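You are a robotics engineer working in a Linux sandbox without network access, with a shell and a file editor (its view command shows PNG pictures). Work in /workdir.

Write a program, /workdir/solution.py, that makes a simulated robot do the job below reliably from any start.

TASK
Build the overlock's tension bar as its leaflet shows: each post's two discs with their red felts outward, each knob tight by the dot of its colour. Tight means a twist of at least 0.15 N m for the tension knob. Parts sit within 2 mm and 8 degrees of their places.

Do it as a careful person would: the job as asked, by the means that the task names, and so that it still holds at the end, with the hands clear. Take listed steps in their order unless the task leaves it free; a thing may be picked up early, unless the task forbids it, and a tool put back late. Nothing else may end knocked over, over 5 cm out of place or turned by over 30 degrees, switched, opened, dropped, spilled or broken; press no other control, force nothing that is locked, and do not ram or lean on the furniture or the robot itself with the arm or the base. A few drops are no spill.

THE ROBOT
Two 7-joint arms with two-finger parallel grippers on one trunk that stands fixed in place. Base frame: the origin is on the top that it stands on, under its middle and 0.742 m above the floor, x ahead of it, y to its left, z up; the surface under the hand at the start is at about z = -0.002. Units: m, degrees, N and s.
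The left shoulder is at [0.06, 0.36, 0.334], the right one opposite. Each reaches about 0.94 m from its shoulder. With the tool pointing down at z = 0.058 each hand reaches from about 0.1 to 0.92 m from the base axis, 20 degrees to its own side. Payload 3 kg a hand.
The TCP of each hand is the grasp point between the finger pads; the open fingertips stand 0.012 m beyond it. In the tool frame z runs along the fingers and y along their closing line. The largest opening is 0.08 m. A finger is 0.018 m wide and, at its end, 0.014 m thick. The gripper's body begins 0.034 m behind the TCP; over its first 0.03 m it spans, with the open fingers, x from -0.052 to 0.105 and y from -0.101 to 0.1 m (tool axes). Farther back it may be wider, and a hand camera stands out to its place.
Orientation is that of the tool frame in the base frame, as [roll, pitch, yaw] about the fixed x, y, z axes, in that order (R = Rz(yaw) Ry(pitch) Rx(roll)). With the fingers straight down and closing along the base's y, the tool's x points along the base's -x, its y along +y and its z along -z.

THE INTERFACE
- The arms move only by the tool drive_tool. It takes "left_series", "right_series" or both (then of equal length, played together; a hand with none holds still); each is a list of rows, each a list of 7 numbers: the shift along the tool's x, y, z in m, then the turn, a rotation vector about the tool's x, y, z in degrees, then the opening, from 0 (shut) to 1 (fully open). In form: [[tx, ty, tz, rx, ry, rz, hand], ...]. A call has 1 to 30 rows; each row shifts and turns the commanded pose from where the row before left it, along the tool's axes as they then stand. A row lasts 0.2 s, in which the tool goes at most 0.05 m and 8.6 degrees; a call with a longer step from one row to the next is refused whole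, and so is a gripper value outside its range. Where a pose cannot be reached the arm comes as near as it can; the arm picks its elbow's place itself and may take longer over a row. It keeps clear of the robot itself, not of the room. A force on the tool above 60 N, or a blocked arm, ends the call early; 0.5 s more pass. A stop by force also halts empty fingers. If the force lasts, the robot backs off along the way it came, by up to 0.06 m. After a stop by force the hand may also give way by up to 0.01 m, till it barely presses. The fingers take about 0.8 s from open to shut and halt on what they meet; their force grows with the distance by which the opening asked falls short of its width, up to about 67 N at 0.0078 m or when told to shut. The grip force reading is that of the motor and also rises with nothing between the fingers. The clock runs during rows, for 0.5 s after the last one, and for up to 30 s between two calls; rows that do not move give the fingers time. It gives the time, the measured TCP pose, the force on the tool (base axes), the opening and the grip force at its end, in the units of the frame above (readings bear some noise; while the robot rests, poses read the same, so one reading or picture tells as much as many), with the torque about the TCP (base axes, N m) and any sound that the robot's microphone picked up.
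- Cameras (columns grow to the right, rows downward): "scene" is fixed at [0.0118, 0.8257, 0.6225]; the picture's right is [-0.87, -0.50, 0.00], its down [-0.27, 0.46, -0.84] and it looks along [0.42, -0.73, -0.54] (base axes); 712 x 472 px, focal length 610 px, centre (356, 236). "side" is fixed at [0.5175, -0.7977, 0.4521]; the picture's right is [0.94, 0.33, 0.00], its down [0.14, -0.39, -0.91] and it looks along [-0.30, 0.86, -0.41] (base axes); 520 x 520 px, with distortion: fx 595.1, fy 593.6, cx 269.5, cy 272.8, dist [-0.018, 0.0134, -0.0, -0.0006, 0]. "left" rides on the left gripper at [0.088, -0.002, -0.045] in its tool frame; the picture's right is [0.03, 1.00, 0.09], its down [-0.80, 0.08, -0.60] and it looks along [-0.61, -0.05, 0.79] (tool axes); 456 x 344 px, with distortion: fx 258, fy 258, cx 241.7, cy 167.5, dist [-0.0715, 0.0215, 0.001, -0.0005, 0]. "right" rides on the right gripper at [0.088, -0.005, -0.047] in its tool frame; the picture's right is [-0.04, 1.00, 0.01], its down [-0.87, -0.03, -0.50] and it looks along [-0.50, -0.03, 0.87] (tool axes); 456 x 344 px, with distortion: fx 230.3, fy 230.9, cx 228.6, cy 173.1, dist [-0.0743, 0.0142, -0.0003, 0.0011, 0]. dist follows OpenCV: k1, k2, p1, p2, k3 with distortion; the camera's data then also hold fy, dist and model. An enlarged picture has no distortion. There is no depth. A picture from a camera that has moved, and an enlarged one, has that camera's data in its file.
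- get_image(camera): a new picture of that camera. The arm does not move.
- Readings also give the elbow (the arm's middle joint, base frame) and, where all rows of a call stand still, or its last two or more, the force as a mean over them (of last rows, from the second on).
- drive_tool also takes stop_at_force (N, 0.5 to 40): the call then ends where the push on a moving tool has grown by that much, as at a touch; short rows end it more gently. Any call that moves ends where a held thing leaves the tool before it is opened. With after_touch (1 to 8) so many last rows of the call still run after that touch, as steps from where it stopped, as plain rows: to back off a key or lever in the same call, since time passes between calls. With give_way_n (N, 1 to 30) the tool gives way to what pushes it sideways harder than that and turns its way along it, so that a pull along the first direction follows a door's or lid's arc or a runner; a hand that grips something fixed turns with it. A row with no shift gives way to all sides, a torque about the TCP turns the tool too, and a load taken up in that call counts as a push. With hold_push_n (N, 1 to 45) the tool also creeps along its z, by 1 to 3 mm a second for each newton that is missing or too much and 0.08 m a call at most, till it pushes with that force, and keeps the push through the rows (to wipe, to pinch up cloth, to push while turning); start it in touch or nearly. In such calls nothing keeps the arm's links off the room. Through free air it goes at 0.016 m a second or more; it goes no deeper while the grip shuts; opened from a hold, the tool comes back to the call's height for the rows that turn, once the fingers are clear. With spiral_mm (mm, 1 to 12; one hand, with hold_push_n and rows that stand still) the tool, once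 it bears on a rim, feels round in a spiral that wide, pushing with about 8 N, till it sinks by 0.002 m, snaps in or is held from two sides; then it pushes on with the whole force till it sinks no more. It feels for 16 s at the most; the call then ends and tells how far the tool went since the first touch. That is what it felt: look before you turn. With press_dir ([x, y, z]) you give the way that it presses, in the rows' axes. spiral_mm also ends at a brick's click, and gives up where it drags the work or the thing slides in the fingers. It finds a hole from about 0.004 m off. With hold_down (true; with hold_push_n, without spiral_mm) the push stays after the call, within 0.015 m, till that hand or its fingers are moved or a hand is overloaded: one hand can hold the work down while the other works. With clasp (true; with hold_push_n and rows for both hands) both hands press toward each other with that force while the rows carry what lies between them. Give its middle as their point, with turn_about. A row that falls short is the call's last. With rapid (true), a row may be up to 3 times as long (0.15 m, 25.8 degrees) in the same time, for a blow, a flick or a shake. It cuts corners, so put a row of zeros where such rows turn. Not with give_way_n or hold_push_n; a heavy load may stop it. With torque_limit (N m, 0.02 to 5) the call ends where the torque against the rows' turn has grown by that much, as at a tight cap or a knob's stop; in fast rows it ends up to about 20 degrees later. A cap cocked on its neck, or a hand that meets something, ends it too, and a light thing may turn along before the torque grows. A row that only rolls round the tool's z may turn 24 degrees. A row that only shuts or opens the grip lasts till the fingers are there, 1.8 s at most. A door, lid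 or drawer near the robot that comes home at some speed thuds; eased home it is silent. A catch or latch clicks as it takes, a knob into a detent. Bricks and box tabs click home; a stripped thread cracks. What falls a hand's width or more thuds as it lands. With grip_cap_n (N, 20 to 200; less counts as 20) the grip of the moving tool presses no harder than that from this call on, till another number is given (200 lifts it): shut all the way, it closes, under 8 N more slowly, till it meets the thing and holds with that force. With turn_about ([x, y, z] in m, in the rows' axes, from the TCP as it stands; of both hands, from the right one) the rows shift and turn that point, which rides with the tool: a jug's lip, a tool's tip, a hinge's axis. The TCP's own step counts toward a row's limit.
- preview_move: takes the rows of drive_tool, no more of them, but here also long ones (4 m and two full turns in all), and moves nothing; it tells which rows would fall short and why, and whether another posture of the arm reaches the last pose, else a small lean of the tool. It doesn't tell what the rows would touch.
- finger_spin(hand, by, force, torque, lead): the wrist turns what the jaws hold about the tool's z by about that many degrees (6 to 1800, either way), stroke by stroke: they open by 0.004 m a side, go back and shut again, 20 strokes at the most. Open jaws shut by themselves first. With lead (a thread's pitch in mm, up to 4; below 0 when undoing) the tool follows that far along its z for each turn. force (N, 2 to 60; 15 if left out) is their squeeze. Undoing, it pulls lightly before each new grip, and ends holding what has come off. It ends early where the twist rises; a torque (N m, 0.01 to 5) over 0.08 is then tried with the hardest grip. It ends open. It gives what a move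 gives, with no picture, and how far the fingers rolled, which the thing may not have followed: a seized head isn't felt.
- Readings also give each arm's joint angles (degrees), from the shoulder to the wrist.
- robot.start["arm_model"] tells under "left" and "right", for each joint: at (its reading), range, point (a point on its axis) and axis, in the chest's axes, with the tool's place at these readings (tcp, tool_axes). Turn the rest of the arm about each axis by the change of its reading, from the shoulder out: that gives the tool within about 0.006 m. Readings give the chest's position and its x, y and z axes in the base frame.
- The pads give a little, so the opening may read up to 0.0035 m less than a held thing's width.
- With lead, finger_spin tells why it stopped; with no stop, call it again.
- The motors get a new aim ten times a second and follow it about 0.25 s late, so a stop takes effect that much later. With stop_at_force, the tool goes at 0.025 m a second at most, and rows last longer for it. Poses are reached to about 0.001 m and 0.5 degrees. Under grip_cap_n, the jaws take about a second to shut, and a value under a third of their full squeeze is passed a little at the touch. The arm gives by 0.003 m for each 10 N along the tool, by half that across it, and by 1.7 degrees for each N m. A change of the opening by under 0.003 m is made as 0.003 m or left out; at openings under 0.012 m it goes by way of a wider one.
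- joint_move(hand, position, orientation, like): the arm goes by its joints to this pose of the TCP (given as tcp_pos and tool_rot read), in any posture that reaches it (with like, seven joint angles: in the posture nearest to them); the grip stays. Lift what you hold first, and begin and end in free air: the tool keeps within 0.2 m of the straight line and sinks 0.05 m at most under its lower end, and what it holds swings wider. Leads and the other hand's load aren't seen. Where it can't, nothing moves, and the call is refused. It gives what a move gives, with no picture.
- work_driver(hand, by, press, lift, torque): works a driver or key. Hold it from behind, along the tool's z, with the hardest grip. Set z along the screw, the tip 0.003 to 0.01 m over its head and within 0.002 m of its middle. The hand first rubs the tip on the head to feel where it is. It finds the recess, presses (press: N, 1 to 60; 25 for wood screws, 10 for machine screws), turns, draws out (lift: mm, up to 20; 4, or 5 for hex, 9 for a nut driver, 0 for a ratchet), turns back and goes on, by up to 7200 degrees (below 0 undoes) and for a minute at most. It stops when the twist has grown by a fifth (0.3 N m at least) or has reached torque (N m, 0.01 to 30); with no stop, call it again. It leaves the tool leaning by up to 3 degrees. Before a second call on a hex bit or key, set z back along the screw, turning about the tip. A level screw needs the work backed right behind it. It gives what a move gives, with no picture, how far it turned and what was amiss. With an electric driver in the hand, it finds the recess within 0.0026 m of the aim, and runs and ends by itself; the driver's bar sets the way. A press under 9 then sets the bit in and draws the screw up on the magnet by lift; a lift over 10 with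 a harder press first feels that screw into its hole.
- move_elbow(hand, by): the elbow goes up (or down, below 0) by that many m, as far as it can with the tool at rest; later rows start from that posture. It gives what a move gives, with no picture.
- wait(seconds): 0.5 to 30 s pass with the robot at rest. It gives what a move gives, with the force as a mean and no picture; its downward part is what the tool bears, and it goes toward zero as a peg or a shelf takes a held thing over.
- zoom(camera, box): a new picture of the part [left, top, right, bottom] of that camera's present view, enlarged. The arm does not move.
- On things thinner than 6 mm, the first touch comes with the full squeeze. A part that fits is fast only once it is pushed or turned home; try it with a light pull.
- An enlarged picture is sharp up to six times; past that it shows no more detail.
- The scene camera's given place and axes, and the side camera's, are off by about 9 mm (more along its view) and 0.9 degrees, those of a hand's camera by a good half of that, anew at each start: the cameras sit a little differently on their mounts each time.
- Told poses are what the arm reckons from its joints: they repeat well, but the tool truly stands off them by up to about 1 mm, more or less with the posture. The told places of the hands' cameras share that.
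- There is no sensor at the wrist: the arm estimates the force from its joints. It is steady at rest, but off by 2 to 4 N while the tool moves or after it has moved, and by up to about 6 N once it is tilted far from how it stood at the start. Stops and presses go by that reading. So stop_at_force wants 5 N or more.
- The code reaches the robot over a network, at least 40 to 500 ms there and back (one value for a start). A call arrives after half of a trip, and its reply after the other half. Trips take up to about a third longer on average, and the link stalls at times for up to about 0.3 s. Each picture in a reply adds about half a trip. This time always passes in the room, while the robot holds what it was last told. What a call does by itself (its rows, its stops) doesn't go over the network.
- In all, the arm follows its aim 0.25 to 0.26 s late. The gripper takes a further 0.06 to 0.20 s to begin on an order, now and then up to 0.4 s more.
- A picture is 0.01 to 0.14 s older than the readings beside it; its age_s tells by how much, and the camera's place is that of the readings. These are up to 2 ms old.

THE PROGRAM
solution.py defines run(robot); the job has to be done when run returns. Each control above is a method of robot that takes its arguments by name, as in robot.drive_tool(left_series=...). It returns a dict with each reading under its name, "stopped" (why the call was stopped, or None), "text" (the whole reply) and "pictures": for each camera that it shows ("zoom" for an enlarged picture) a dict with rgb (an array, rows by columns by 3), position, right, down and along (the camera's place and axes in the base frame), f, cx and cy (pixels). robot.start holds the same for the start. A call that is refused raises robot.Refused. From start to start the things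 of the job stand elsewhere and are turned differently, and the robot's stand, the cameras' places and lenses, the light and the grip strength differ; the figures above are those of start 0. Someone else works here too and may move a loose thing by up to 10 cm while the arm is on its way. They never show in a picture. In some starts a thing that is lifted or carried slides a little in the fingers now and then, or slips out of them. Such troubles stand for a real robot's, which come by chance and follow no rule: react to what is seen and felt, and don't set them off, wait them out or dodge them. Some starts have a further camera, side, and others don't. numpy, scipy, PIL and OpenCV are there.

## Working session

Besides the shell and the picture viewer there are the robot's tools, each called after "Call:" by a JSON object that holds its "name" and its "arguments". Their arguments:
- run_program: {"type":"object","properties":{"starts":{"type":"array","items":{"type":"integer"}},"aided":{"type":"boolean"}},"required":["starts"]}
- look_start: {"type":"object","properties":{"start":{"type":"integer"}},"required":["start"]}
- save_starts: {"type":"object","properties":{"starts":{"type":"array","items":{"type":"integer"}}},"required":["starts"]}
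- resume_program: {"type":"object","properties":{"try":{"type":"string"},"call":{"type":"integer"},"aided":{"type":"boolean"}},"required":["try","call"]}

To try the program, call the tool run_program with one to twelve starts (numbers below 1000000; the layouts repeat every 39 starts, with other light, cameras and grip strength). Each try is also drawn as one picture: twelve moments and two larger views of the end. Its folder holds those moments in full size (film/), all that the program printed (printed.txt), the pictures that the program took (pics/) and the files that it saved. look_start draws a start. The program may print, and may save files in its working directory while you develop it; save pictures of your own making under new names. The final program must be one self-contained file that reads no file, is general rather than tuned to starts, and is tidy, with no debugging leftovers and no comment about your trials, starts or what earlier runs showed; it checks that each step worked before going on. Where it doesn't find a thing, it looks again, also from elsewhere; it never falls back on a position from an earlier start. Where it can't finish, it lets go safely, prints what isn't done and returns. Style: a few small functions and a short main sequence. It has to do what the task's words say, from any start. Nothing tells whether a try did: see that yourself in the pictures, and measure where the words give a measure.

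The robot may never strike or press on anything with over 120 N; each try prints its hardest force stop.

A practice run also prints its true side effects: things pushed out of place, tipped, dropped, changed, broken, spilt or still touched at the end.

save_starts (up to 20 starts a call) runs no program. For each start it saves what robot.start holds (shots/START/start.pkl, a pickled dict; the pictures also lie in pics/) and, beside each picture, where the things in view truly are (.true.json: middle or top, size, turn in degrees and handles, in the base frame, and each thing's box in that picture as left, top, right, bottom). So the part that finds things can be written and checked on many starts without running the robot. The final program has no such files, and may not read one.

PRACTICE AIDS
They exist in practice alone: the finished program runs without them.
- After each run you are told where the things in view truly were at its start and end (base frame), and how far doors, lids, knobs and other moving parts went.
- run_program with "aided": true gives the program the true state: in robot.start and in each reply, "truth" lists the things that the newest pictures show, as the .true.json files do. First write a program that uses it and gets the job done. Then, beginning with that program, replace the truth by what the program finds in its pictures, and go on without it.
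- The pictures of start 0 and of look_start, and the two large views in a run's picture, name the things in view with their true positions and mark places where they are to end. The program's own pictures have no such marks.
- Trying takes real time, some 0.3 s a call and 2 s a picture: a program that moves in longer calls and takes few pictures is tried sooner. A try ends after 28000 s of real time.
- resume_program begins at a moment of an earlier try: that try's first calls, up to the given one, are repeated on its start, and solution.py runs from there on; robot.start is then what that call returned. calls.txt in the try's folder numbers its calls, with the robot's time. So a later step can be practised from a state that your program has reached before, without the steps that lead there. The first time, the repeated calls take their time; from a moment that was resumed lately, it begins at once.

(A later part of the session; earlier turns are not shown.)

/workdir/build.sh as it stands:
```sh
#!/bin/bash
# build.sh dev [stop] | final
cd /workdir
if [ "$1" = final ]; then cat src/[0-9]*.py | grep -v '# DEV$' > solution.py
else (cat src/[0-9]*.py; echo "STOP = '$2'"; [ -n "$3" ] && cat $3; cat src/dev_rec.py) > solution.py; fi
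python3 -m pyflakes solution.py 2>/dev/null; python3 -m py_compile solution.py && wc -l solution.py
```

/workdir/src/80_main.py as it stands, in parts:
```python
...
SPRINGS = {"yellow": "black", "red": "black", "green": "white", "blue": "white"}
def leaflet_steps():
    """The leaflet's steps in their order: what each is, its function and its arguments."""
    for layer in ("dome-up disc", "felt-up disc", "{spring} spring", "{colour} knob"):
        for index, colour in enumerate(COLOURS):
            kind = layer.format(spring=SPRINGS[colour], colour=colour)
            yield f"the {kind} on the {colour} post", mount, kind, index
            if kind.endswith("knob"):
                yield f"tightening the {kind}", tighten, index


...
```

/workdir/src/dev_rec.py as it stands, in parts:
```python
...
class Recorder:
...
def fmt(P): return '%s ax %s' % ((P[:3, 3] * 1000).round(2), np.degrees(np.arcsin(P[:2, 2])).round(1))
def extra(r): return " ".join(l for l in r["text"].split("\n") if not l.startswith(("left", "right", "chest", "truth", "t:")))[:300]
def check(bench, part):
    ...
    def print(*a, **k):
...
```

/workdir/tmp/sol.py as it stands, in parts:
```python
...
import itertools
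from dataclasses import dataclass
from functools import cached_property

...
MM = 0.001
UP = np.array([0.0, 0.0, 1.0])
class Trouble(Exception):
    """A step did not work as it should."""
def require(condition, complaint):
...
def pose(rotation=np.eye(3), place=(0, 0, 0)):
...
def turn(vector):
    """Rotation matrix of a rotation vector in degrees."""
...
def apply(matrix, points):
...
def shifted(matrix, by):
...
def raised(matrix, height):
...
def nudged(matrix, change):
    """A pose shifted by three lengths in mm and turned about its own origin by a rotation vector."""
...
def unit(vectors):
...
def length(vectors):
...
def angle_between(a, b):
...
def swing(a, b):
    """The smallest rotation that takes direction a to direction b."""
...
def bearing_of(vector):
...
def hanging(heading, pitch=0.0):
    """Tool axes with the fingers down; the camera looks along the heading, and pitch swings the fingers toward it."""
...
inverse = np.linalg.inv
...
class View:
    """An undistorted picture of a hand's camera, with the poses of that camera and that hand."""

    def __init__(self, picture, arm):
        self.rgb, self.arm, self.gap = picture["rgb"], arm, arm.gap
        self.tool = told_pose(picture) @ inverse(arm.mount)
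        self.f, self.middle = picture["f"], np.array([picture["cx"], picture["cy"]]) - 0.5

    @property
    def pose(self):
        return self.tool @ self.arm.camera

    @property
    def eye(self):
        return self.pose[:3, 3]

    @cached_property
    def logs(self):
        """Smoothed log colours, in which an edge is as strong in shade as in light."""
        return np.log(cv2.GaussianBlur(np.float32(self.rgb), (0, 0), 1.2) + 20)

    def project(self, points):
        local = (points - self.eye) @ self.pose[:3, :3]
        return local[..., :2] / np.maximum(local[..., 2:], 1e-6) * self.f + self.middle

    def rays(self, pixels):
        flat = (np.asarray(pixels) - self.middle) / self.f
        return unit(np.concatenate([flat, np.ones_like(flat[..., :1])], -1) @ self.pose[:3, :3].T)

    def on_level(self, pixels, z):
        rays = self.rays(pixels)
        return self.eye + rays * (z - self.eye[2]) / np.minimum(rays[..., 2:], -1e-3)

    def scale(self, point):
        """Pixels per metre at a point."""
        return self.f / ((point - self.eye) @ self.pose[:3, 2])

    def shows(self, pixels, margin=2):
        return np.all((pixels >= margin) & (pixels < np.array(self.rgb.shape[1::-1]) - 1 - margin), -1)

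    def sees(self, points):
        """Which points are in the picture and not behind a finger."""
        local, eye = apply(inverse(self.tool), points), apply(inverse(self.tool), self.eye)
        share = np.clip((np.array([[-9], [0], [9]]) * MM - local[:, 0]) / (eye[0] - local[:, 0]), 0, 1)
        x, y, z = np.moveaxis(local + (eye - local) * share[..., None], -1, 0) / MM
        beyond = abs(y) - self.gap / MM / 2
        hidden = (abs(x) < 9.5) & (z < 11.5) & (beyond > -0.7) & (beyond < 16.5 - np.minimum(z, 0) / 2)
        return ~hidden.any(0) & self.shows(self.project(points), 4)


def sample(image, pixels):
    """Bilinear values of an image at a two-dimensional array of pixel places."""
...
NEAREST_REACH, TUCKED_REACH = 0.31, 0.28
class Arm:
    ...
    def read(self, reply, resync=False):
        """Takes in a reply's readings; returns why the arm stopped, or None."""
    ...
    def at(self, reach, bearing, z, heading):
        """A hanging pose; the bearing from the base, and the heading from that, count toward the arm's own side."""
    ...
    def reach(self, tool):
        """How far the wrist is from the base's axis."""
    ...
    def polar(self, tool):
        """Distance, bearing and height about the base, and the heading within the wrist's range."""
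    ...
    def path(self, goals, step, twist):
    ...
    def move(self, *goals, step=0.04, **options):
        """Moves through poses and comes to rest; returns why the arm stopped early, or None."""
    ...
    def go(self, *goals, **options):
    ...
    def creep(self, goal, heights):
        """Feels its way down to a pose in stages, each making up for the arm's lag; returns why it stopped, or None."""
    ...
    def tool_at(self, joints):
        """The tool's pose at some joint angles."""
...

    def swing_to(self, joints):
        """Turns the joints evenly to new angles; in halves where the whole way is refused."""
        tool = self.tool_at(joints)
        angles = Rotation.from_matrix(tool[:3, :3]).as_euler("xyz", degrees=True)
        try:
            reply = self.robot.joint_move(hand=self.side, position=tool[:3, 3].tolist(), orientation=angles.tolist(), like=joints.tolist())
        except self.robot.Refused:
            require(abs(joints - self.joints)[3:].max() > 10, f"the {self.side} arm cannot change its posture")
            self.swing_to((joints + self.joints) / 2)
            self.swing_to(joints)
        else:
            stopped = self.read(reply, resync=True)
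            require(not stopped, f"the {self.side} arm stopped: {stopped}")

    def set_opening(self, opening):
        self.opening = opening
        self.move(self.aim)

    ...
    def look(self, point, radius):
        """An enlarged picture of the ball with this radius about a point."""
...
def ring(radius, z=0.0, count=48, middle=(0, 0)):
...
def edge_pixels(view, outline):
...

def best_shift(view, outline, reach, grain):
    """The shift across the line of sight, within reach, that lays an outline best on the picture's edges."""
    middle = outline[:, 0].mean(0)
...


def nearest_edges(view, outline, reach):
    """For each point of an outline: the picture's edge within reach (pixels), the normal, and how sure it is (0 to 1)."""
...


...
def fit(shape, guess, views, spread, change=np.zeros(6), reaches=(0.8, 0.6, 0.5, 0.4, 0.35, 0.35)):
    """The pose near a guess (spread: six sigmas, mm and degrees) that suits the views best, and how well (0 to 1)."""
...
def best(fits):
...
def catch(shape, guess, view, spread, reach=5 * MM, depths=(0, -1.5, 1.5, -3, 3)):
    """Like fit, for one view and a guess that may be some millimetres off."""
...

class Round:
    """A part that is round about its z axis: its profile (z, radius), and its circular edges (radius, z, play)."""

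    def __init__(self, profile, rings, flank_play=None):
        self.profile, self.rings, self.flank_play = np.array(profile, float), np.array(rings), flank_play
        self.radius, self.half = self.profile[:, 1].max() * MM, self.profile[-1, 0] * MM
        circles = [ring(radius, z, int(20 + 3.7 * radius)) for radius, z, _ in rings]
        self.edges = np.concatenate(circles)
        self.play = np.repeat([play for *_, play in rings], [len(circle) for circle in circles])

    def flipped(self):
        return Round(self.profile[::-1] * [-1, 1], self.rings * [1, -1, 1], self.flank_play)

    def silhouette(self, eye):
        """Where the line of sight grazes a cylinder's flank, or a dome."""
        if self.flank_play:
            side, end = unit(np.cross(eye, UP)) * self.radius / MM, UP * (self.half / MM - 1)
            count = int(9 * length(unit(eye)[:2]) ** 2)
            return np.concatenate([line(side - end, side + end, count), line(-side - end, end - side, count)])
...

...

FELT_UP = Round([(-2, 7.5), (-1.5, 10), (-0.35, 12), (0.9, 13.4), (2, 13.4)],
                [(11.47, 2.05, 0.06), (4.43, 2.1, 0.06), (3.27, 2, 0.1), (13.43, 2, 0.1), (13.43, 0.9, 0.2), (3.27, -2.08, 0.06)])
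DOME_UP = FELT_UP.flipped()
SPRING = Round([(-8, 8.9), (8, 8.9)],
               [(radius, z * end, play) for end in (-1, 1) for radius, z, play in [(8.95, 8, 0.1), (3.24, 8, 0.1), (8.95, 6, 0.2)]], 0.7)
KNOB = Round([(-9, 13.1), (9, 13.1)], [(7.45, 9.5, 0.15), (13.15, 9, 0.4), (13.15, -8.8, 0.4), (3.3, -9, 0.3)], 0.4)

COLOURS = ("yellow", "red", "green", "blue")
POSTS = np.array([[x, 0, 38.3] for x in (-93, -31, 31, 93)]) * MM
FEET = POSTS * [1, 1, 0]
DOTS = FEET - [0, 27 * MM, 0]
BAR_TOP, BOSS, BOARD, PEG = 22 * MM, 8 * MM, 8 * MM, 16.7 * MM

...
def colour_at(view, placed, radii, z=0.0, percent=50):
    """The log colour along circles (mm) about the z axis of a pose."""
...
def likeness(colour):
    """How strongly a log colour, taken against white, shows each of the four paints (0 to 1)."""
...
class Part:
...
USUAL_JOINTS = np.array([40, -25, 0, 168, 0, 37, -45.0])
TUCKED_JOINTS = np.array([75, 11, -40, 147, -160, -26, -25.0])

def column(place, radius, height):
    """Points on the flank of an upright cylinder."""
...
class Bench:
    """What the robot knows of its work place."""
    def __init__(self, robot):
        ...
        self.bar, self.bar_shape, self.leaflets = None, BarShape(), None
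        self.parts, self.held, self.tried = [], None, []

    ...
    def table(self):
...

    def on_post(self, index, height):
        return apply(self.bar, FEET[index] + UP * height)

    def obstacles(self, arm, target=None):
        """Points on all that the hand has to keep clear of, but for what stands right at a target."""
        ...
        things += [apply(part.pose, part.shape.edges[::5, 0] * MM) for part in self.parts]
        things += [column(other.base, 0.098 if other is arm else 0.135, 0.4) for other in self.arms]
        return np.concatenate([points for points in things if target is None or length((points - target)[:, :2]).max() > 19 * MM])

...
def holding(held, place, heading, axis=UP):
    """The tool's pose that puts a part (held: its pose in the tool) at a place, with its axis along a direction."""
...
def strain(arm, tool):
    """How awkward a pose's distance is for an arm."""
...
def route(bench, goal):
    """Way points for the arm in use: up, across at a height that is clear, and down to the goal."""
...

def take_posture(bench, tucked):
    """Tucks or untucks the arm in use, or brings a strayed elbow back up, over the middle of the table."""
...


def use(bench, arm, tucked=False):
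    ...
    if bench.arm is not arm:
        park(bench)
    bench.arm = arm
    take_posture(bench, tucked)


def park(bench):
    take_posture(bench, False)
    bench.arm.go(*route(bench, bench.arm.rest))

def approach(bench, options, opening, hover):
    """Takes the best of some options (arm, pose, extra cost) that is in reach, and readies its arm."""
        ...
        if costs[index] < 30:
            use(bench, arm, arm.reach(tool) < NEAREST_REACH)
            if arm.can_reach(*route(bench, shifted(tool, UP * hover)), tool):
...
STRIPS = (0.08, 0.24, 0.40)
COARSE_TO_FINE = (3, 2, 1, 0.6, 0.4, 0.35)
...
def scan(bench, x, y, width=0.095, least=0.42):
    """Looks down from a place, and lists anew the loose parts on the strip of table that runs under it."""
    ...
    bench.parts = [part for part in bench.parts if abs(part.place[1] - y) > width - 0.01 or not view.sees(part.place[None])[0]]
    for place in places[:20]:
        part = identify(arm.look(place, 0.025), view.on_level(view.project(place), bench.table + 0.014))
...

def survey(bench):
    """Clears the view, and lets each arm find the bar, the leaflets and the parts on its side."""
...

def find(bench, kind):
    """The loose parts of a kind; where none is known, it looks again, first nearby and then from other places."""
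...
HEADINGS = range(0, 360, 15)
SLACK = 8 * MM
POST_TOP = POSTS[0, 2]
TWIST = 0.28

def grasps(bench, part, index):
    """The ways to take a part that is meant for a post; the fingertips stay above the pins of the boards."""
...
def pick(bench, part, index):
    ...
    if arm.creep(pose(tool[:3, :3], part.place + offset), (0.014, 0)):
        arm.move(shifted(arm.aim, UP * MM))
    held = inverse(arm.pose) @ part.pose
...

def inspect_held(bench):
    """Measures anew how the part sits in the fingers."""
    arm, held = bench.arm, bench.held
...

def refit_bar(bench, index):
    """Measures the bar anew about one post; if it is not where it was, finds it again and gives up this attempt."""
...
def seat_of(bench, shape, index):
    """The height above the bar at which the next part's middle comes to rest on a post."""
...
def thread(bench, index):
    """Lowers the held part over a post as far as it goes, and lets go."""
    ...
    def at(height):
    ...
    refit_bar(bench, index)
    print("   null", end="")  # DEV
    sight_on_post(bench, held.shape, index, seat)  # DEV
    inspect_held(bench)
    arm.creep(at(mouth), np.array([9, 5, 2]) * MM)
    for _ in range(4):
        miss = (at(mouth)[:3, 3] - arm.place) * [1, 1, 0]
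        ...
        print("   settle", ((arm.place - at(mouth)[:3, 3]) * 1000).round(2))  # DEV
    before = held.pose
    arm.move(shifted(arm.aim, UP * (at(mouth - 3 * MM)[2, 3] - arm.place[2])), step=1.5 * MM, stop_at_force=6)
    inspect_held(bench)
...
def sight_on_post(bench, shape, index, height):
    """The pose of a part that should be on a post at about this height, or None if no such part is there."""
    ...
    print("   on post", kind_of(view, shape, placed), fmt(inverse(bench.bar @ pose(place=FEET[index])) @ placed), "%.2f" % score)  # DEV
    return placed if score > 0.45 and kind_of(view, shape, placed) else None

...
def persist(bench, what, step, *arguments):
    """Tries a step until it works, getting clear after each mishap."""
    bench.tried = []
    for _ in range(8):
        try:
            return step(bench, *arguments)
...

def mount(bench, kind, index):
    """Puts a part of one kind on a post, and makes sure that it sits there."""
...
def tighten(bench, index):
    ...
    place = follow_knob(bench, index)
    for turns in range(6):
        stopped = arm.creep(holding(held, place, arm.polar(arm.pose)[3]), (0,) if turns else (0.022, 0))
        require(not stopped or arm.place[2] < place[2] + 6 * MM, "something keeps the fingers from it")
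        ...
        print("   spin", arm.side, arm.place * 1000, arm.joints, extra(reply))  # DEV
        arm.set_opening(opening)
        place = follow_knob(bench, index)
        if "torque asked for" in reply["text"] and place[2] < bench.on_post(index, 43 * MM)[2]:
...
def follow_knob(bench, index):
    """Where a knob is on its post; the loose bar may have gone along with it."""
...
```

```bash
cd /workdir && cp -r src tmp/src_028 && cat > tools/ed.py <<'EOF'
class F:
    def __init__(s,n):
        import glob; s.p=glob.glob('/workdir/src/'+n+'*')[0]; s.s=open(s.p).read()
    def rep(s,a,b):
        assert s.s.count(a)>=1,(s.p,a); s.s=s.s.replace(a,b); open(s.p,'w').write(s.s); return s
    def span(s,a,b,new):
        i=s.s.index(a); j=s.s.index(b,i+1) if b else len(s.s); s.s=s.s[:i]+new+s.s[j:]; open(s.p,'w').write(s.s); return s
EOF
python3 - <<'EOF'
import sys; sys.path.insert(0,'tools')
from ed import F
f=F('10')
f.span('    def swing_to','    def set_opening','''    def swing_to(self, joints):
        """Turns the joints evenly to new angles; in halves where the whole way is refused."""
        tool = self.tool_at(joints)
        angles = Rotation.from_matrix(tool[:3, :3]).as_euler("xyz", degrees=True)
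        try:
            reply = self.robot.joint_move(hand=self.side, position=tool[:3, 3].tolist(), orientation=angles.tolist(), like=joints.tolist())
        except self.robot.Refused:
            require(abs(joints - self.joints).max() > 10, f"the {self.side} arm cannot change its posture")
            self.swing_to((joints + self.joints) / 2)
            return self.swing_to(joints)
        stopped = self.read(reply, resync=True)
        if stopped:
            require("left the tool" in stopped, f"the {self.side} arm stopped: {stopped}")
            self.swing_to(joints)

''')
f.rep('''        """Turns the joints evenly''','''        """Turns the joints evenly''').rep('def swing_to(self, joints):','def swing_to(self, joints, halvings=5):')
f.rep('''            require(abs(joints - self.joints).max() > 10, f"the''','''            require(halvings, f"the''')
f.rep('''            self.swing_to((joints + self.joints) / 2)
            return self.swing_to(joints)''','''            self.swing_to((joints + self.joints) / 2, halvings - 1)
            self.swing_to(joints, halvings - 1)
            return''')

f=F('30')
f.span('class Round','    def silhouette','''class Round:
    """A part that is round about its z axis: its profile (z, radius), its circular edges (radius, z, play),
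    and the least score at which a fit counts as a sight of it."""

    def __init__(self, profile, rings, least, flank_play=None):
        self.profile, self.rings, self.least, self.flank_play = np.array(profile, float), np.array(rings), least, flank_play
        self.radius, self.half = self.profile[:, 1].max() * MM, self.profile[-1, 0] * MM
        circles = [ring(radius, z, int(20 + 3.7 * radius)) for radius, z, _ in rings]
        self.edges = np.concatenate(circles)
        self.play = np.repeat([play for *_, play in rings], [len(circle) for circle in circles])

    @cached_property
    def flipped(self):
        other = Round(self.profile[::-1] * [-1, 1], self.rings * [1, -1, 1], self.least, self.flank_play)
        other.flipped = self
        return other

''')
f.span('FELT_UP = ','COLOURS =','''FELT_UP = Round([(-2, 7.5), (-1.5, 10), (-0.35, 12), (0.9, 13.4), (2, 13.4)],
                [(11.47, 2.05, 0.15), (4.43, 2.1, 0.15), (3.27, 2, 0.15), (13.43, 2, 0.15), (13.43, 0.9, 0.2), (3.27, -2.08, 0.06)], 0.56)
DOME_UP = FELT_UP.flipped
SPRING = Round([(-8, 8.9), (8, 8.9)],
               [(radius, z * end, play) for end in (-1, 1) for radius, z, play in [(8.95, 8, 0.1), (3.24, 8, 0.1), (8.95, 6, 0.2)]], 0.58, 0.7)
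KNOB = Round([(-9, 13.1), (9, 13.1)], [(7.45, 9.5, 0.15), (13.15, 9, 0.4), (13.15, -8.8, 0.4), (3.3, -9, 0.3)], 0.66, 0.4)

''')
f.rep('BAR_TOP, BOSS, BOARD, PEG = 22 * MM, 8 * MM, 8 * MM, 16.7 * MM','BAR_TOP, BOSS, BOARD = 22 * MM, 8 * MM, 8 * MM')

f=F('40')
f.span('    @property\n    def axis',None,'''    @property
    def axis(self):
        return self.pose[:3, 2] if angle_between(self.pose[:3, 2], UP) > 6 else UP


def spring_kind(view, placed):
    """Light and shade play on a spring's cap, but the wall of its bore stays black or light."""
    eye = apply(inverse(placed), view.eye)
    if 12 < angle_between(eye, UP) < 65:
        wall = colour_at(view, placed @ pose(place=unit(eye * [1, 1, 0]) * -1.8 * MM), [0.4, 0.8], 8) - view.arm.white
        return "white spring" if wall.mean() > -1.35 else "black spring"
    cap = colour_at(view, placed, [5, 6, 7], 8) - view.arm.white
    return "black spring" if cap.mean() < -0.7 and angle_between(eye, UP) < 65 else "spring"


def kind_of(view, shape, placed):
    """Names a part by its colour, as far as the view tells it; None if the colour doesn't suit its shape."""
    if shape is SPRING:
        return spring_kind(view, placed)
    if shape in (FELT_UP, DOME_UP):
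        red = likeness(colour_at(view, placed, [7.5, 9, 10.5], 2, 35) - view.arm.white)[1] > 0.4
        return "disc" if red == (shape is FELT_UP) else None
    points = apply(placed, np.stack([ring(10.5, z)[:, 0] for z in (8, 0)]) * MM)
    colours = sample(view.logs, view.project(points)).reshape(-1, 3) - view.arm.white
    paints = np.mean([likeness(colour) for colour in colours], 0)
    return f"{COLOURS[paints.argmax()]} knob" if paints.max() > 0.15 else None


def tilted(tilt, count):
    return [turn(UP * bearing) @ turn([0, tilt, 0]) for bearing in np.arange(count) * 360 / count]


UPRIGHT = [(shape, np.eye(3)) for shape in (FELT_UP, DOME_UP, SPRING, KNOB, KNOB.flipped)]
TOPPLED = ([(shape, axes) for shape, _ in UPRIGHT for axes in tilted(17, 6) + tilted(35, 12)]
           + [(shape, axes) for shape in (SPRING, KNOB) for axes in tilted(90, 25)])


def identify(view, place):
    """The part near a place that explains a view best, however it lies; None if there is none."""
    def promise(guess):
        shape, placed = guess[0], pose(guess[1], place)
        outline = apply(placed, shape.outline(view, placed)[0])[::2]
        return best_shift(view, outline, 10 * MM, 0.8 * MM)[1] if len(outline) > 15 else 0

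    def explain(shape, axes, play):
        placed, score = catch(shape, pose(axes, place), view, [5, 5, 6, play, play, play], 11 * MM, depths=(0,))
        return Part(shape, kind_of(view, shape, placed), placed, score)

    parts = [explain(*guess, 2) for guess in UPRIGHT]
    if not any(part.kind and part.score > 0.8 for part in parts):
        parts += [explain(*guess, 8) for guess in sorted(TOPPLED, key=promise)[-8:]]
    return max((part for part in parts if part.kind and part.score > part.shape.least), key=lambda part: part.score, default=None)
''')

f=F('20')
f.span('def best_shift','def nearest_edges','''@lru_cache(8)
def slopes_of(view, grain):
    """Products of a picture's slopes (across, mixed, down), at a grain of so many pixels."""
    logs = cv2.GaussianBlur(view.logs, (0, 0), 0.6 * grain) * np.float32(grain / 8)
    du, dv = cv2.Sobel(logs, -1, 1, 0), cv2.Sobel(logs, -1, 0, 1)
    return np.stack([(du * du).sum(2), (du * dv).sum(2), (dv * dv).sum(2)], -1)


def best_shift(view, outline, reach, grain):
    """The shift across the line of sight, within reach, that lays an outline best on the picture's edges."""
    scale = view.scale(outline[:, 0].mean(0))
    steps = np.arange(-int(reach / grain), int(reach / grain) + 1) * grain
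    shifts = np.stack(np.meshgrid(steps, steps), -1)
    shifts = shifts[length(shifts) <= reach]
    pixels, normals = edge_pixels(view, outline)
    places = pixels + shifts[:, None] * scale
    uu, uv, vv = np.moveaxis(sample(slopes_of(view, max(round(grain * scale, 1), 0.5)), places), -1, 0)
    across = uu * normals[:, 0] ** 2 + 2 * uv * normals[:, 0] * normals[:, 1] + vv * normals[:, 1] ** 2
    strength = np.sqrt(uu + vv)
    score = ((across / (uu + vv + 1e-9)) ** 6 * strength / (strength + 0.04) * view.shows(places)).mean(1)
    return view.pose[:3, :2] @ shifts[score.argmax()], score.max()


''')
F('00').rep('import cached_property','import cached_property, lru_cache')

f=F('50')
f.rep('TUCKED_JOINTS = np.array([75, 11, -40, 147, -160, -26, -25.0])','''TUCKED_JOINTS = np.array([84, 13, -51, 148, -156, -27, -45.0])
FACING_JOINTS = np.array([[24, -23, 0, 158, 107, 73, roll] for roll in (0.0, -90.0)])''')
f.rep("self.parts, self.held, self.tried = [], None, []","self.parts, self.tried = [], []\n        self.held, self.origin = None, None")
f.rep('''        things += [column(other.base, 0.098 if other is arm else 0.135, 0.4) for other in self.arms]
''','''        things += [column(other.base, 0.098, 0.4) for other in self.arms] + [column(self.other(arm).base + UP * 0.17, 0.135, 0.23)]
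''')
f.rep('''    def on_post(''','''    def other(self, arm):
        return self.arms[arm is self.arms[0]]

    def on_post(''')
f.span('def take_posture','def approach','''def untuck(bench):
    """Brings a tucked arm or a strayed elbow back to the usual posture, over the middle of the table."""
    arm = bench.arm
    if arm.tucked:
        arm.move(route(bench, arm.aim)[0])
        arm.swing_to(TUCKED_JOINTS)
        arm.swing_to(USUAL_JOINTS)
    elif max(abs(arm.joints[[2, 4]])) > 60:
        print("   strayed", arm.side, arm.joints)  # DEV
        go_to_middle(bench)
        arm.swing_to(USUAL_JOINTS)


def go_to_middle(bench):
    _, bearing, _, heading = bench.arm.polar(bench.arm.aim) * bench.arm.sign
    bench.arm.go(*route(bench, bench.arm.at(0.33, -40, 0.19, heading - bearing)))


def tuck(bench, tool):
    """Tucks the arm in use, and swings it round by its joints till it faces a pose."""
    arm = bench.arm
    if arm.tucked:
        arm.move(route(bench, arm.aim)[0])
    else:
        go_to_middle(bench)
        arm.swing_to(TUCKED_JOINTS)
    _, bearing, _, heading = (arm.polar(tool) - arm.polar(arm.tool_at(TUCKED_JOINTS))) * arm.sign
    arm.swing_to(TUCKED_JOINTS + [-bearing, 0, 0, 0, 0, 0, np.clip(heading - bearing, -160, 160)])
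    print("   tucked", arm.side, arm.joints)  # DEV


def use(bench, arm, tool=None):
    """Sends the other arm to rest, and gives this one the posture that suits a pose."""
    if bench.arm is not arm:
        park(bench)
    bench.arm = arm
    if tool is not None and arm.reach(tool) < NEAREST_REACH:
        tuck(bench, tool)
    else:
        untuck(bench)


def park(bench):
    untuck(bench)
    bench.arm.go(*route(bench, bench.arm.rest))


''')
f.rep("use(bench, arm, arm.reach(tool) < NEAREST_REACH)","use(bench, arm, tool)")

f=F('60')
f.span('    for place in places[:20]','def survey','''    for place in places[:24]:
        part = identify(arm.look(place, 0.028), view.on_level(view.project(place), bench.table + 0.014))
        if part and length((apply(bench.bar, FEET) - part.place)[:, :2]).min() > 16 * MM:
            print("    spot", part.kind, name(part), fmt(part.pose), "%.2f" % part.score, check(bench, part))  # DEV
            twins = [other for other in bench.parts if length((other.place - part.place)[:2]) < 14 * MM]
            bench.parts = [other for other in bench.parts if other not in twins] + [max(twins + [part], key=lambda twin: twin.score)]


''')
f.span('def find(',None,'''def find(bench, kind, shape):
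    """The loose part that suits best; where none is known for sure, it looks again, first nearby and then from other places."""
    def doubt(part):
        failures = sum(length((tool[:3, 3] - part.place)[:2]) < 0.02 for _, tool in bench.tried)
        return (part.shape is not shape) + failures / 3 + (part.kind != kind) / 3 + (1 - part.score) / 2

    strips = sorted([*STRIPS, *np.negative(STRIPS)], key=lambda y: abs(y - bench.arm.place[1]))
    scans = [(0.3, y) for y in strips] + [(x, y * stretch, 0.2, 0.3) for x, stretch in ((0.25, 0.7), (0.35, 1.15)) for y in strips]
    for count, where in enumerate(scans):
        part = min((part for part in bench.parts if kind.endswith(part.kind)), key=doubt, default=None)
        if part and (doubt(part) < 1 or count >= len(strips)):
            return part
        scan(bench, *where)
    raise Trouble(f"no {kind} is to be seen")
''')

f=F('70')
f.span('def grasps','def refit_bar','''def depth_for(shape):
    """How far beyond the TCP a part's middle is held, so that the fingertips stay above the pins of the boards."""
    return 3.5 * MM if shape in (FELT_UP, DOME_UP) else 19.5 * MM - shape.half


def grasps(bench, part, index):
    """The ways to take a part that is meant for a post, each with the fingers closing across its axis."""
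    tilt = angle_between(part.axis, UP)
    rotations = [swing(UP, part.axis) @ hanging(heading, pitch) for heading in HEADINGS for pitch in (0, -10, -20, -30) if tilt < 45]
    rotations += [hanging(bearing_of(part.axis) + back, pitch) for back in (0, 180) for pitch in PITCHES if tilt]
    post = pose(hanging(0), bench.on_post(index, POST_TOP))
    options = []
    for arm, rotation in itertools.product(bench.arms, rotations):
        askew = angle_between(rotation[:, 2], -part.axis)
        askew = min(askew, 180 - askew + 30 * (part.shape is not SPRING))
        depth = 7 * MM if tilt > 60 else depth_for(part.shape) + askew * 0.09 * MM
        tool = pose(rotation, part.place - rotation[:, 2] * depth)
        leaning = angle_between(rotation[:, 2], -UP) * (0.5 if arm.reach(tool) < NEAREST_REACH else 0.05)
        options.append((arm, tool, 1.5 * strain(arm, post) + leaning + np.interp(askew, [0, 40, 90], [0, 4, 18]) + 0.3 * (arm is not bench.arm)))
    return options


def pinpoint(bench, part, views):
    """Takes another view of a loose part and refines its pose; if it doesn't lie as it did, notes what is there instead."""
    views.append(bench.arm.look(part.place, 0.026))
    placed, score = catch(part.shape, part.pose, views[-1], [2, 2, 4, 8, 8, 8], 8 * MM, (0, -2, 2, -4, 4, -7, 7))
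    kind = kind_of(views[-1], part.shape, placed)
    print("   seen", kind, fmt(placed), "%.2f" % score)  # DEV
    other = identify(views[-1], part.place) if score < 0.75 or not kind else None
    if other and (other.score > score + 0.1 or not kind):
        print("   other", other.kind, name(other), fmt(other.pose), "%.2f" % other.score, check(bench, other))  # DEV
        bench.parts[bench.parts.index(part)] = other
        raise Trouble("it lies differently")
    if score < part.shape.least or not kind:
        bench.parts.remove(part)
        scan(bench, 0.3, part.place[1], 0.15)
        raise Trouble("it is no longer where it was")
    part.pose = fit(part.shape, placed, views, [2, 2, 2, 5, 5, 5], reaches=COARSE_TO_FINE[1:])[0]
    part.kind = part.kind if part.kind.endswith(kind) else kind


def grip(bench, arm, part):
    """Shuts an arm's fingers on a part; the face toward the wrist counts as its upper one from then on."""
    held = inverse(arm.pose) @ part.pose
    held = pose(swing(held[:3, 2], held[:3, 2] * [1, 0, 1]) @ held[:3, :3], held[:3, 3] * [1, 0, 1])
    require(held[2, 3] - part.shape.half < 11 * MM, "something keeps the fingers from it")
    arm.set_opening(0)
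    print("   gap %.1f" % (arm.gap * 1000), arm.joints)  # DEV
    require(-5 * MM < arm.gap - 2 * part.shape.radius < 1.5 * MM, "the fingers did not close on it")
    shape = part.shape
    if held[2, 2] > 0:
        shape, held = SPRING if shape is SPRING else shape.flipped, held @ pose(turn([180, 0, 0]))
    bench.arm, bench.held = arm, Part(shape, part.kind, held, part.score)


def pick(bench, kind, shape, index):
    """Takes a loose part between the fingers and lifts it."""
    part = find(bench, kind, shape)
    opening = 2 * shape.radius + SLACK
    tool = approach(bench, grasps(bench, part, index), opening, 0.03)
    arm, views, offset, axis = bench.arm, [], tool[:3, 3] - part.place, part.axis
    arm.opening = opening
    if not arm.tucked:
        arm.go(*route(bench, tool)[:-1])
        pinpoint(bench, part, views)
    arm.go(pose(tool[:3, :3], part.place + offset + UP * 0.03), step=0.02)
    pinpoint(bench, part, views)
    print("   part", fmt(part.pose), check(bench, part))  # DEV
    require(kind.endswith(part.kind), f"this is a {part.kind}")
    require(angle_between(axis, part.axis) < 12, "it lies differently")
    arm.creep(pose(tool[:3, :3], part.place + offset), (0.014, 0))
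    grip(bench, arm, part)
    bench.parts.remove(part)
    bench.origin = part.place - UP * underside(part.shape, part.axis)
    arm.go(shifted(arm.aim, UP * 0.03), step=0.006)
    inspect_held(bench)


def inspect_held(bench):
    """Measures anew how the part sits in the fingers; returns by how many degrees it has tipped."""
    arm, held = bench.arm, bench.held
    require(arm.gap > held.shape.radius, "it slipped out of the fingers")
    view, before = arm.look(apply(arm.pose, held.place), 0.019), held.pose
    for tips in ([0], range(-72, 73, 12)):
        guesses = [view.tool @ nudged(before, [0, 0, 0, 0, tip, 0]) for tip in tips]
        placed, score = best(catch(held.shape, guess, view, [1, 1, 3, 6, 6, 6], 7 * MM) for guess in guesses)
        if score > 0.7:
            break
    print("   held", fmt(inverse(view.tool) @ placed), "%.2f" % score, "on bar", fmt(inverse(bench.bar) @ placed))  # DEV
    require(score > 0.45, "it is not to be seen in the fingers")
    held.pose = inverse(view.tool) @ placed
    return angle_between(before[:3, 2], held.pose[:3, 2])


def underside(shape, axis):
    """How far a part reaches below its middle."""
    return shape.half * abs(axis[2]) + shape.radius * length(axis[:2])


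def set_down(bench):
    """Puts the held part back where it was taken, so nearly upright that it settles on its end."""
    arm, held = bench.arm, bench.held
    opening, options = 2 * held.shape.radius + SLACK, []
    for heading, pitch in itertools.product(HEADINGS, PITCHES):
        placed = pose(hanging(heading, pitch)) @ held.pose
        tool = pose(hanging(heading, pitch), bench.origin + UP * underside(held.shape, placed[:3, 2]) - placed[:3, 3])
        options.append((arm, tool, 0.2 * angle_between(placed[:3, 2], UP) + 0.5 * abs(pitch) * (arm.reach(tool) < NEAREST_REACH)))
    tool = approach(bench, options, opening, 0.03)
    arm.go(*route(bench, shifted(tool, UP * 0.03)))
    arm.creep(tool, (0.01, 0))
    arm.set_opening(opening)
    bench.held = None
    bench.parts.append(Part(held.shape, held.kind, pose(place=bench.origin + UP * held.shape.half), held.score))
    arm.go(shifted(arm.aim, UP * 0.03), step=0.01)


def turn_over(bench):
    """Passes the held part to the other hand, which takes it from its other face."""
    park(bench)
    arms, held = (bench.arm, bench.other(bench.arm)), bench.held
    (giver, taker), resting = arms, [arm.joints for arm in arms]
    opening = 2 * held.shape.radius + 12 * MM
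    taker.set_opening(opening)
    try:
        for arm, joints in zip(arms, FACING_JOINTS):
            arm.swing_to(joints)
        inspect_held(bench)
        placed = giver.pose @ held.pose
        along, across = -placed[:3, 2], unit(np.cross(placed[:3, 2], giver.pose[:3, 1]))
        across *= np.sign(across @ taker.pose[:3, 1])
        tool = pose(np.transpose([np.cross(across, along), across, along]), placed[:3, 3] - along * depth_for(held.shape))
        taker.go(shifted(tool, along * -0.03), step=0.02)
        taker.go(shifted(tool, taker.aim[:3, 3] - taker.place), step=0.005, stop_at_force=10)
        grip(bench, taker, Part(held.shape, held.kind, placed, held.score))
    finally:
        bench.other(bench.arm).set_opening(opening)
        for arm, joints in sorted(zip(arms, resting), key=lambda pair: pair[0] is bench.arm):
            arm.move(arm.aim @ pose(place=UP * -0.05), step=0.01)
            arm.swing_to(joints)
    inspect_held(bench)


''')
f.rep("take_posture(bench, False)","untuck(bench)")
f.rep('''    print("   null", end="")  # DEV
    sight_on_post(bench, held.shape, index, seat)  # DEV
''','')
f.rep('''    arm.creep(at(mouth), np.array([9, 5, 2]) * MM)
''','''    arm.creep(at(mouth), (9 * MM, 5 * MM))
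    inspect_held(bench)
    arm.creep(at(mouth), (2 * MM,))
''')
f.rep("    before = held.pose\n    arm.move","    arm.move")
f.rep('''    inspect_held(bench)
    require(angle_between(before[:3, 2], held.pose[:3, 2]) < 5, "it caught''','''    require(inspect_held(bench) < 6, "it caught''')
f.rep("placed if score > 0.45 and","placed if score > shape.least and")
f.rep("for _ in range(8):\n        try","for _ in range(12):\n        try")
f.span('def mount','    for turns in range','''def hover_over(bench, index):
    """Brings an empty hand over a post, by choice that of an arm which is well stretched, and measures the bar there."""
    tools = [holding(KNOB_GRIP, bench.on_post(index, seat_of(bench, KNOB, index)), heading) for heading in HEADINGS]
    tool = approach(bench, [(arm, tool, 40 * max(0.52 - arm.reach(tool), 0)) for arm in bench.arms for tool in tools], KNOB_GAP, 0.035)
    bench.arm.opening = KNOB_GAP
    bench.arm.go(*route(bench, shifted(tool, UP * 0.035)))
    refit_bar(bench, index)


def confirm(bench, shape, index):
    """Whether the next part is to be seen in its place on a post; if so, it counts as mounted."""
    seat = seat_of(bench, shape, index)
    if sight_on_post(bench, shape, index, seat) is None:
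        return False
    bench.bar_shape.stacks[index] = seat + shape.half
    return True


def mount(bench, kind, shape, index):
    """Puts a part on a post with the right face up, and makes sure that it sits there."""
    print("MOUNT", kind, index, name(Part(shape, kind, None, 0)))  # DEV
    if not bench.held and any(length((tool[:3, 3] - bench.on_post(index, 0))[:2]) < 0.02 for _, tool in bench.tried):
        hover_over(bench, index)
        if confirm(bench, shape, index):
            return
    if not bench.held:
        pick(bench, kind, shape, index)
    if angle_between(bench.held.pose[:3, 2], -UP) > 38:
        set_down(bench)
        bench.tried = []
        raise Trouble("it had to be stood upright first")
    if bench.held.shape is not shape:
        turn_over(bench)
    thread(bench, index)
    require(confirm(bench, shape, index), "it is not to be seen on its post")


def tighten(bench, index):
    """Screws a knob down until it takes the twist."""
    print("TIGHTEN", index)  # DEV
    hover_over(bench, index)
    arm, place = bench.arm, follow_knob(bench, index)
''')
f.rep("arm.creep(holding(held, place,","arm.creep(holding(KNOB_GRIP, place,").rep('''        arm.set_opening(opening)
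        place = follow''','''        arm.set_opening(KNOB_GAP)
        place = follow''')
f.rep('''SLACK = 8 * MM
''','''PITCHES = range(-36, 25, 6)
SLACK = 8 * MM
KNOB_GRIP, KNOB_GAP = pose(hanging(0).T, [0, 0, 2 * MM]), 2 * KNOB.radius + 12 * MM
''')
f=F('80')
f.span('    for layer in','def run','''    for layer, shape in (("disc", DOME_UP), ("disc", FELT_UP), ("{spring} spring", SPRING), ("{colour} knob", KNOB)):
        for index, colour in enumerate(COLOURS):
            kind = layer.format(spring=SPRINGS[colour], colour=colour)
            which = {DOME_UP: "lower ", FELT_UP: "upper "}.get(shape, "")
            yield f"the {which}{kind} on the {colour} post", mount, kind, shape, index
            if shape is KNOB:
                yield f"tightening the {kind}", tighten, index


def leave(bench):
    if bench.held:
        set_down(bench)
    park(bench)


''')
f.rep('''    park(bench)
    print("DONE''','''    with suppress(Trouble, robot.Refused):
        if bench.leaflets:
            persist(bench, "getting clear", leave)
    print("DONE''')
F('00').rep('from dataclasses','from contextlib import suppress\nfrom dataclasses')
F('dev').rep("def extra(","def name(p): return {FELT_UP: 'felt', DOME_UP: 'dome', SPRING: 'spri', KNOB: 'knob'}.get(p.shape, 'bonk')\ndef extra(")
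EOF
cat > tmp/exp_drop.py <<'EOF'
def spill(bench, kind, shape, place, heading, pitch, flip=False):
    print("SPILL", kind, pitch, flip)
    if not bench.held: pick(bench, kind, shape, 1)
    if flip and bench.held.shape is shape: turn_over(bench)
    untuck(bench); arm = bench.arm
    place = np.array(place); heading = bearing_of(place - arm.base) + heading * arm.sign
    arm.go(*route(bench, pose(hanging(heading), raised(pose(place=place), 0.14)[:3, 3])), pose(hanging(heading, pitch), raised(pose(place=place), 0.14)[:3, 3]), pose(hanging(heading, pitch), place))
    arm.set_opening(0.04); bench.held = None
    arm.go(raised(arm.aim, 0.14), pose(hanging(heading), raised(arm.aim, 0.14)[:3, 3]))
def free_places(bench):
    obs = bench.obstacles(bench.arms[0]); obs = obs[obs[:, 2] < 0.1][:, :2]; out = []
    grid = np.array([(x, y) for x in np.arange(0.24, 0.45, 0.01) for y in np.arange(-0.22, 0.22, 0.01)])
    n, o = bench.leaflets
    for _ in range(6):
        d = np.minimum(length(grid[:, None] - obs).min(1), grid @ n[:2] - o - 0.03)
        out.append(grid[d.argmax()]); obs = np.r_[obs, out]
    return out
def run(robot):
    bench = Bench(robot); survey(bench); P = free_places(bench); print("PLACES", P)
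    jobs = [("black spring", SPRING, [*P[0], 0.075], -70, -75), ("yellow knob", KNOB, [*P[1], 0.075], -70, -78), ("disc", DOME_UP, [*P[2], 0.08], 0, 0), ("disc", FELT_UP, [*P[3], 0.08], 0, 0),
            ("red knob", KNOB, [*P[4], 0.06], 0, 0, True)]
    for job in jobs:
        try: persist(bench, "spill", spill, *job)
        except Trouble as t: print("!", t)
    print("SPILT")
    for y in (0.24, 0.08, -0.08, -0.24): scan(bench, 0.3, y)
    bench.keepers = [p for p in bench.parts if min(length(p.place[:2] - q) for q in P[:5]) < 0.04]
    for p in bench.parts: p.score = 1 if p in bench.keepers else 0.6
    for kind, shape, i in (("disc", DOME_UP, 0), ("disc", FELT_UP, 0), ("black spring", SPRING, 0), ("yellow knob", KNOB, 0), ("red knob", KNOB, 1)):
        try: persist(bench, "the " + kind, mount, kind, shape, i)
        except Trouble as t: print("!", t); leave(bench)
    persist(bench, "the pick", pick, "disc", FELT_UP, 2); persist(bench, "the disc", mount, "disc", DOME_UP, 2)
    leave(bench); print("DONE")
EOF
./build.sh dev x tmp/exp_drop.py
```

```text
1389 solution.py
```

Call:
{"name": "run_program", "arguments": {"starts": [9,6], "aided": true}}

```text
start 9: the program ran to its end; ended at 1949 s after 1152 calls; force stops 60, the hardest at 154 N; side effects: tb knob1 on the floor; tb high1 is still touched; picture: runs/029_start9/film.png
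truly, at the start (base frame, m): tension bar middle [0.266, 0.019, 0.024], turned -26.0 degrees; tension disc middle [0.292, 0.362, 0.013], turned 102.0 degrees; tension disc middle [0.382, 0.367, 0.013], turned -67.0 degrees; needle spring middle [0.493, -0.298, 0.01], turned -23.0 degrees; tension disc middle [0.385, 0.316, 0.013], turned 107.0 degrees; tension disc middle [0.296, 0.31, 0.013], turned -61.0 degrees; needle spring middle [0.35, -0.19, 0.01], turned 29.0 degrees; tension disc middle [0.299, 0.257, 0.013], turned -80.0 degrees; tension disc middle [0.389, 0.264, 0.013], turned 107.0 degrees; looper spring middle [0.407, -0.17, 0.01], turned 35.0 degrees; tension disc middle [0.392, 0.212, 0.013], turned 93.0 degrees; tension disc middle [0.303, 0.206, 0.013], turned -99.0 degrees; looper spring middle [0.333, -0.259, 0.01], turned 165.0 degrees; tension knob middle [0.449, -0.17, 0.011], turned -34.0 degrees; tension knob middle [0.452, -0.304, 0.011], turned 145.0 degrees; tension knob middle [0.479, -0.221, 0.011], turned -42.0 degrees
truly, at the end (base frame, m): tension bar middle [0.266, 0.019, 0.024], turned -26.0 degrees; tension disc middle [0.269, 0.423, 0.013], turned 108.0 degrees; tension disc middle [0.356, 0.441, 0.013], turned -60.0 degrees; needle spring middle [0.184, 0.062, 0.04], turned 11.0 degrees; tension disc middle [0.184, 0.063, 0.026], turned -109.0 degrees; tension disc middle [0.421, -0.552, 0.416], turned 158.0 degrees; needle spring middle [0.271, -0.3, 0.002], turned 61.0 degrees; tension disc middle [0.289, 0.322, 0.013], turned -74.0 degrees; tension disc middle [0.184, 0.062, 0.03], turned 68.0 degrees; looper spring middle [0.407, -0.17, 0.01], turned 35.0 degrees; tension disc middle [0.421, 0.251, -0.004], turned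 23.0 degrees; tension disc middle [0.244, 0.15, -0.004], turned 143.0 degrees; looper spring middle [0.333, -0.259, 0.01], turned 165.0 degrees; tension knob middle [0.184, 0.063, 0.063], turned -13.0 degrees; tension knob middle [0.437, -0.551, -0.737], turned 116.0 degrees; tension knob middle [0.479, -0.221, 0.011], turned -42.0 degrees
real 1849 s CRASH <run_path>.Trouble: the disc failed again and again

start 6: the program ran to its end; ended at 2255 s after 1290 calls; force stops 58, the hardest at 181 N; side effects: tb knob1 on the floor; tb high3 is still touched; picture: runs/029_start6/film.png
truly, at the start (base frame, m): tension bar middle [0.259, -0.081, 0.025], turned -178.0 degrees; tension disc middle [0.38, 0.34, 0.014], turned -111.0 degrees; tension disc middle [0.468, 0.323, 0.014], turned 77.0 degrees; needle spring middle [0.229, -0.217, 0.011], turned 175.0 degrees; tension disc middle [0.459, 0.273, 0.014], turned 86.0 degrees; tension disc middle [0.37, 0.289, 0.014], turned 86.0 degrees; needle spring middle [0.271, -0.395, 0.003], turned -17.0 degrees; tension disc middle [0.361, 0.238, 0.014], turned 76.0 degrees; tension disc middle [0.45, 0.222, 0.014], turned -113.0 degrees; looper spring middle [0.28, -0.276, 0.011], turned 66.0 degrees; tension disc middle [0.441, 0.171, 0.014], turned 58.0 degrees; tension disc middle [0.352, 0.187, 0.014], turned -84.0 degrees; looper spring middle [0.273, -0.316, 0.011], turned 5.0 degrees; tension knob middle [0.34, -0.379, 0.012], turned 136.0 degrees; tension knob middle [0.369, -0.299, 0.012], turned 10.0 degrees; tension knob middle [0.319, -0.204, 0.012], turned 57.0 degrees
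truly, at the end (base frame, m): tension bar middle [0.259, -0.081, 0.025], turned -178.0 degrees; tension disc middle [0.39, 0.349, 0.014], turned -113.0 degrees; tension disc middle [0.469, 0.31, 0.005], turned -10.0 degrees; needle spring middle [0.352, -0.081, 0.041], turned -110.0 degrees; tension disc middle [0.467, 0.279, 0.014], turned 85.0 degrees; tension disc middle [0.352, -0.082, 0.031], turned 58.0 degrees; needle spring middle [0.271, -0.395, 0.003], turned -17.0 degrees; tension disc middle [0.352, -0.082, 0.027], turned 46.0 degrees; tension disc middle [0.457, 0.228, 0.014], turned -114.0 degrees; looper spring middle [0.28, -0.276, 0.011], turned 66.0 degrees; tension disc middle [0.446, 0.178, 0.014], turned 56.0 degrees; tension disc middle [0.421, 0.552, 0.417], turned 6.0 degrees; looper spring middle [0.273, -0.316, 0.011], turned 5.0 degrees; tension knob middle [0.352, -0.082, 0.064], turned 92.0 degrees; tension knob middle [0.422, -0.553, -0.736], turned -30.0 degrees; tension knob middle [0.319, -0.204, 0.012], turned 57.0 degrees
real 2239 s CRASH <run_path>.Trouble: the disc failed again and again
```

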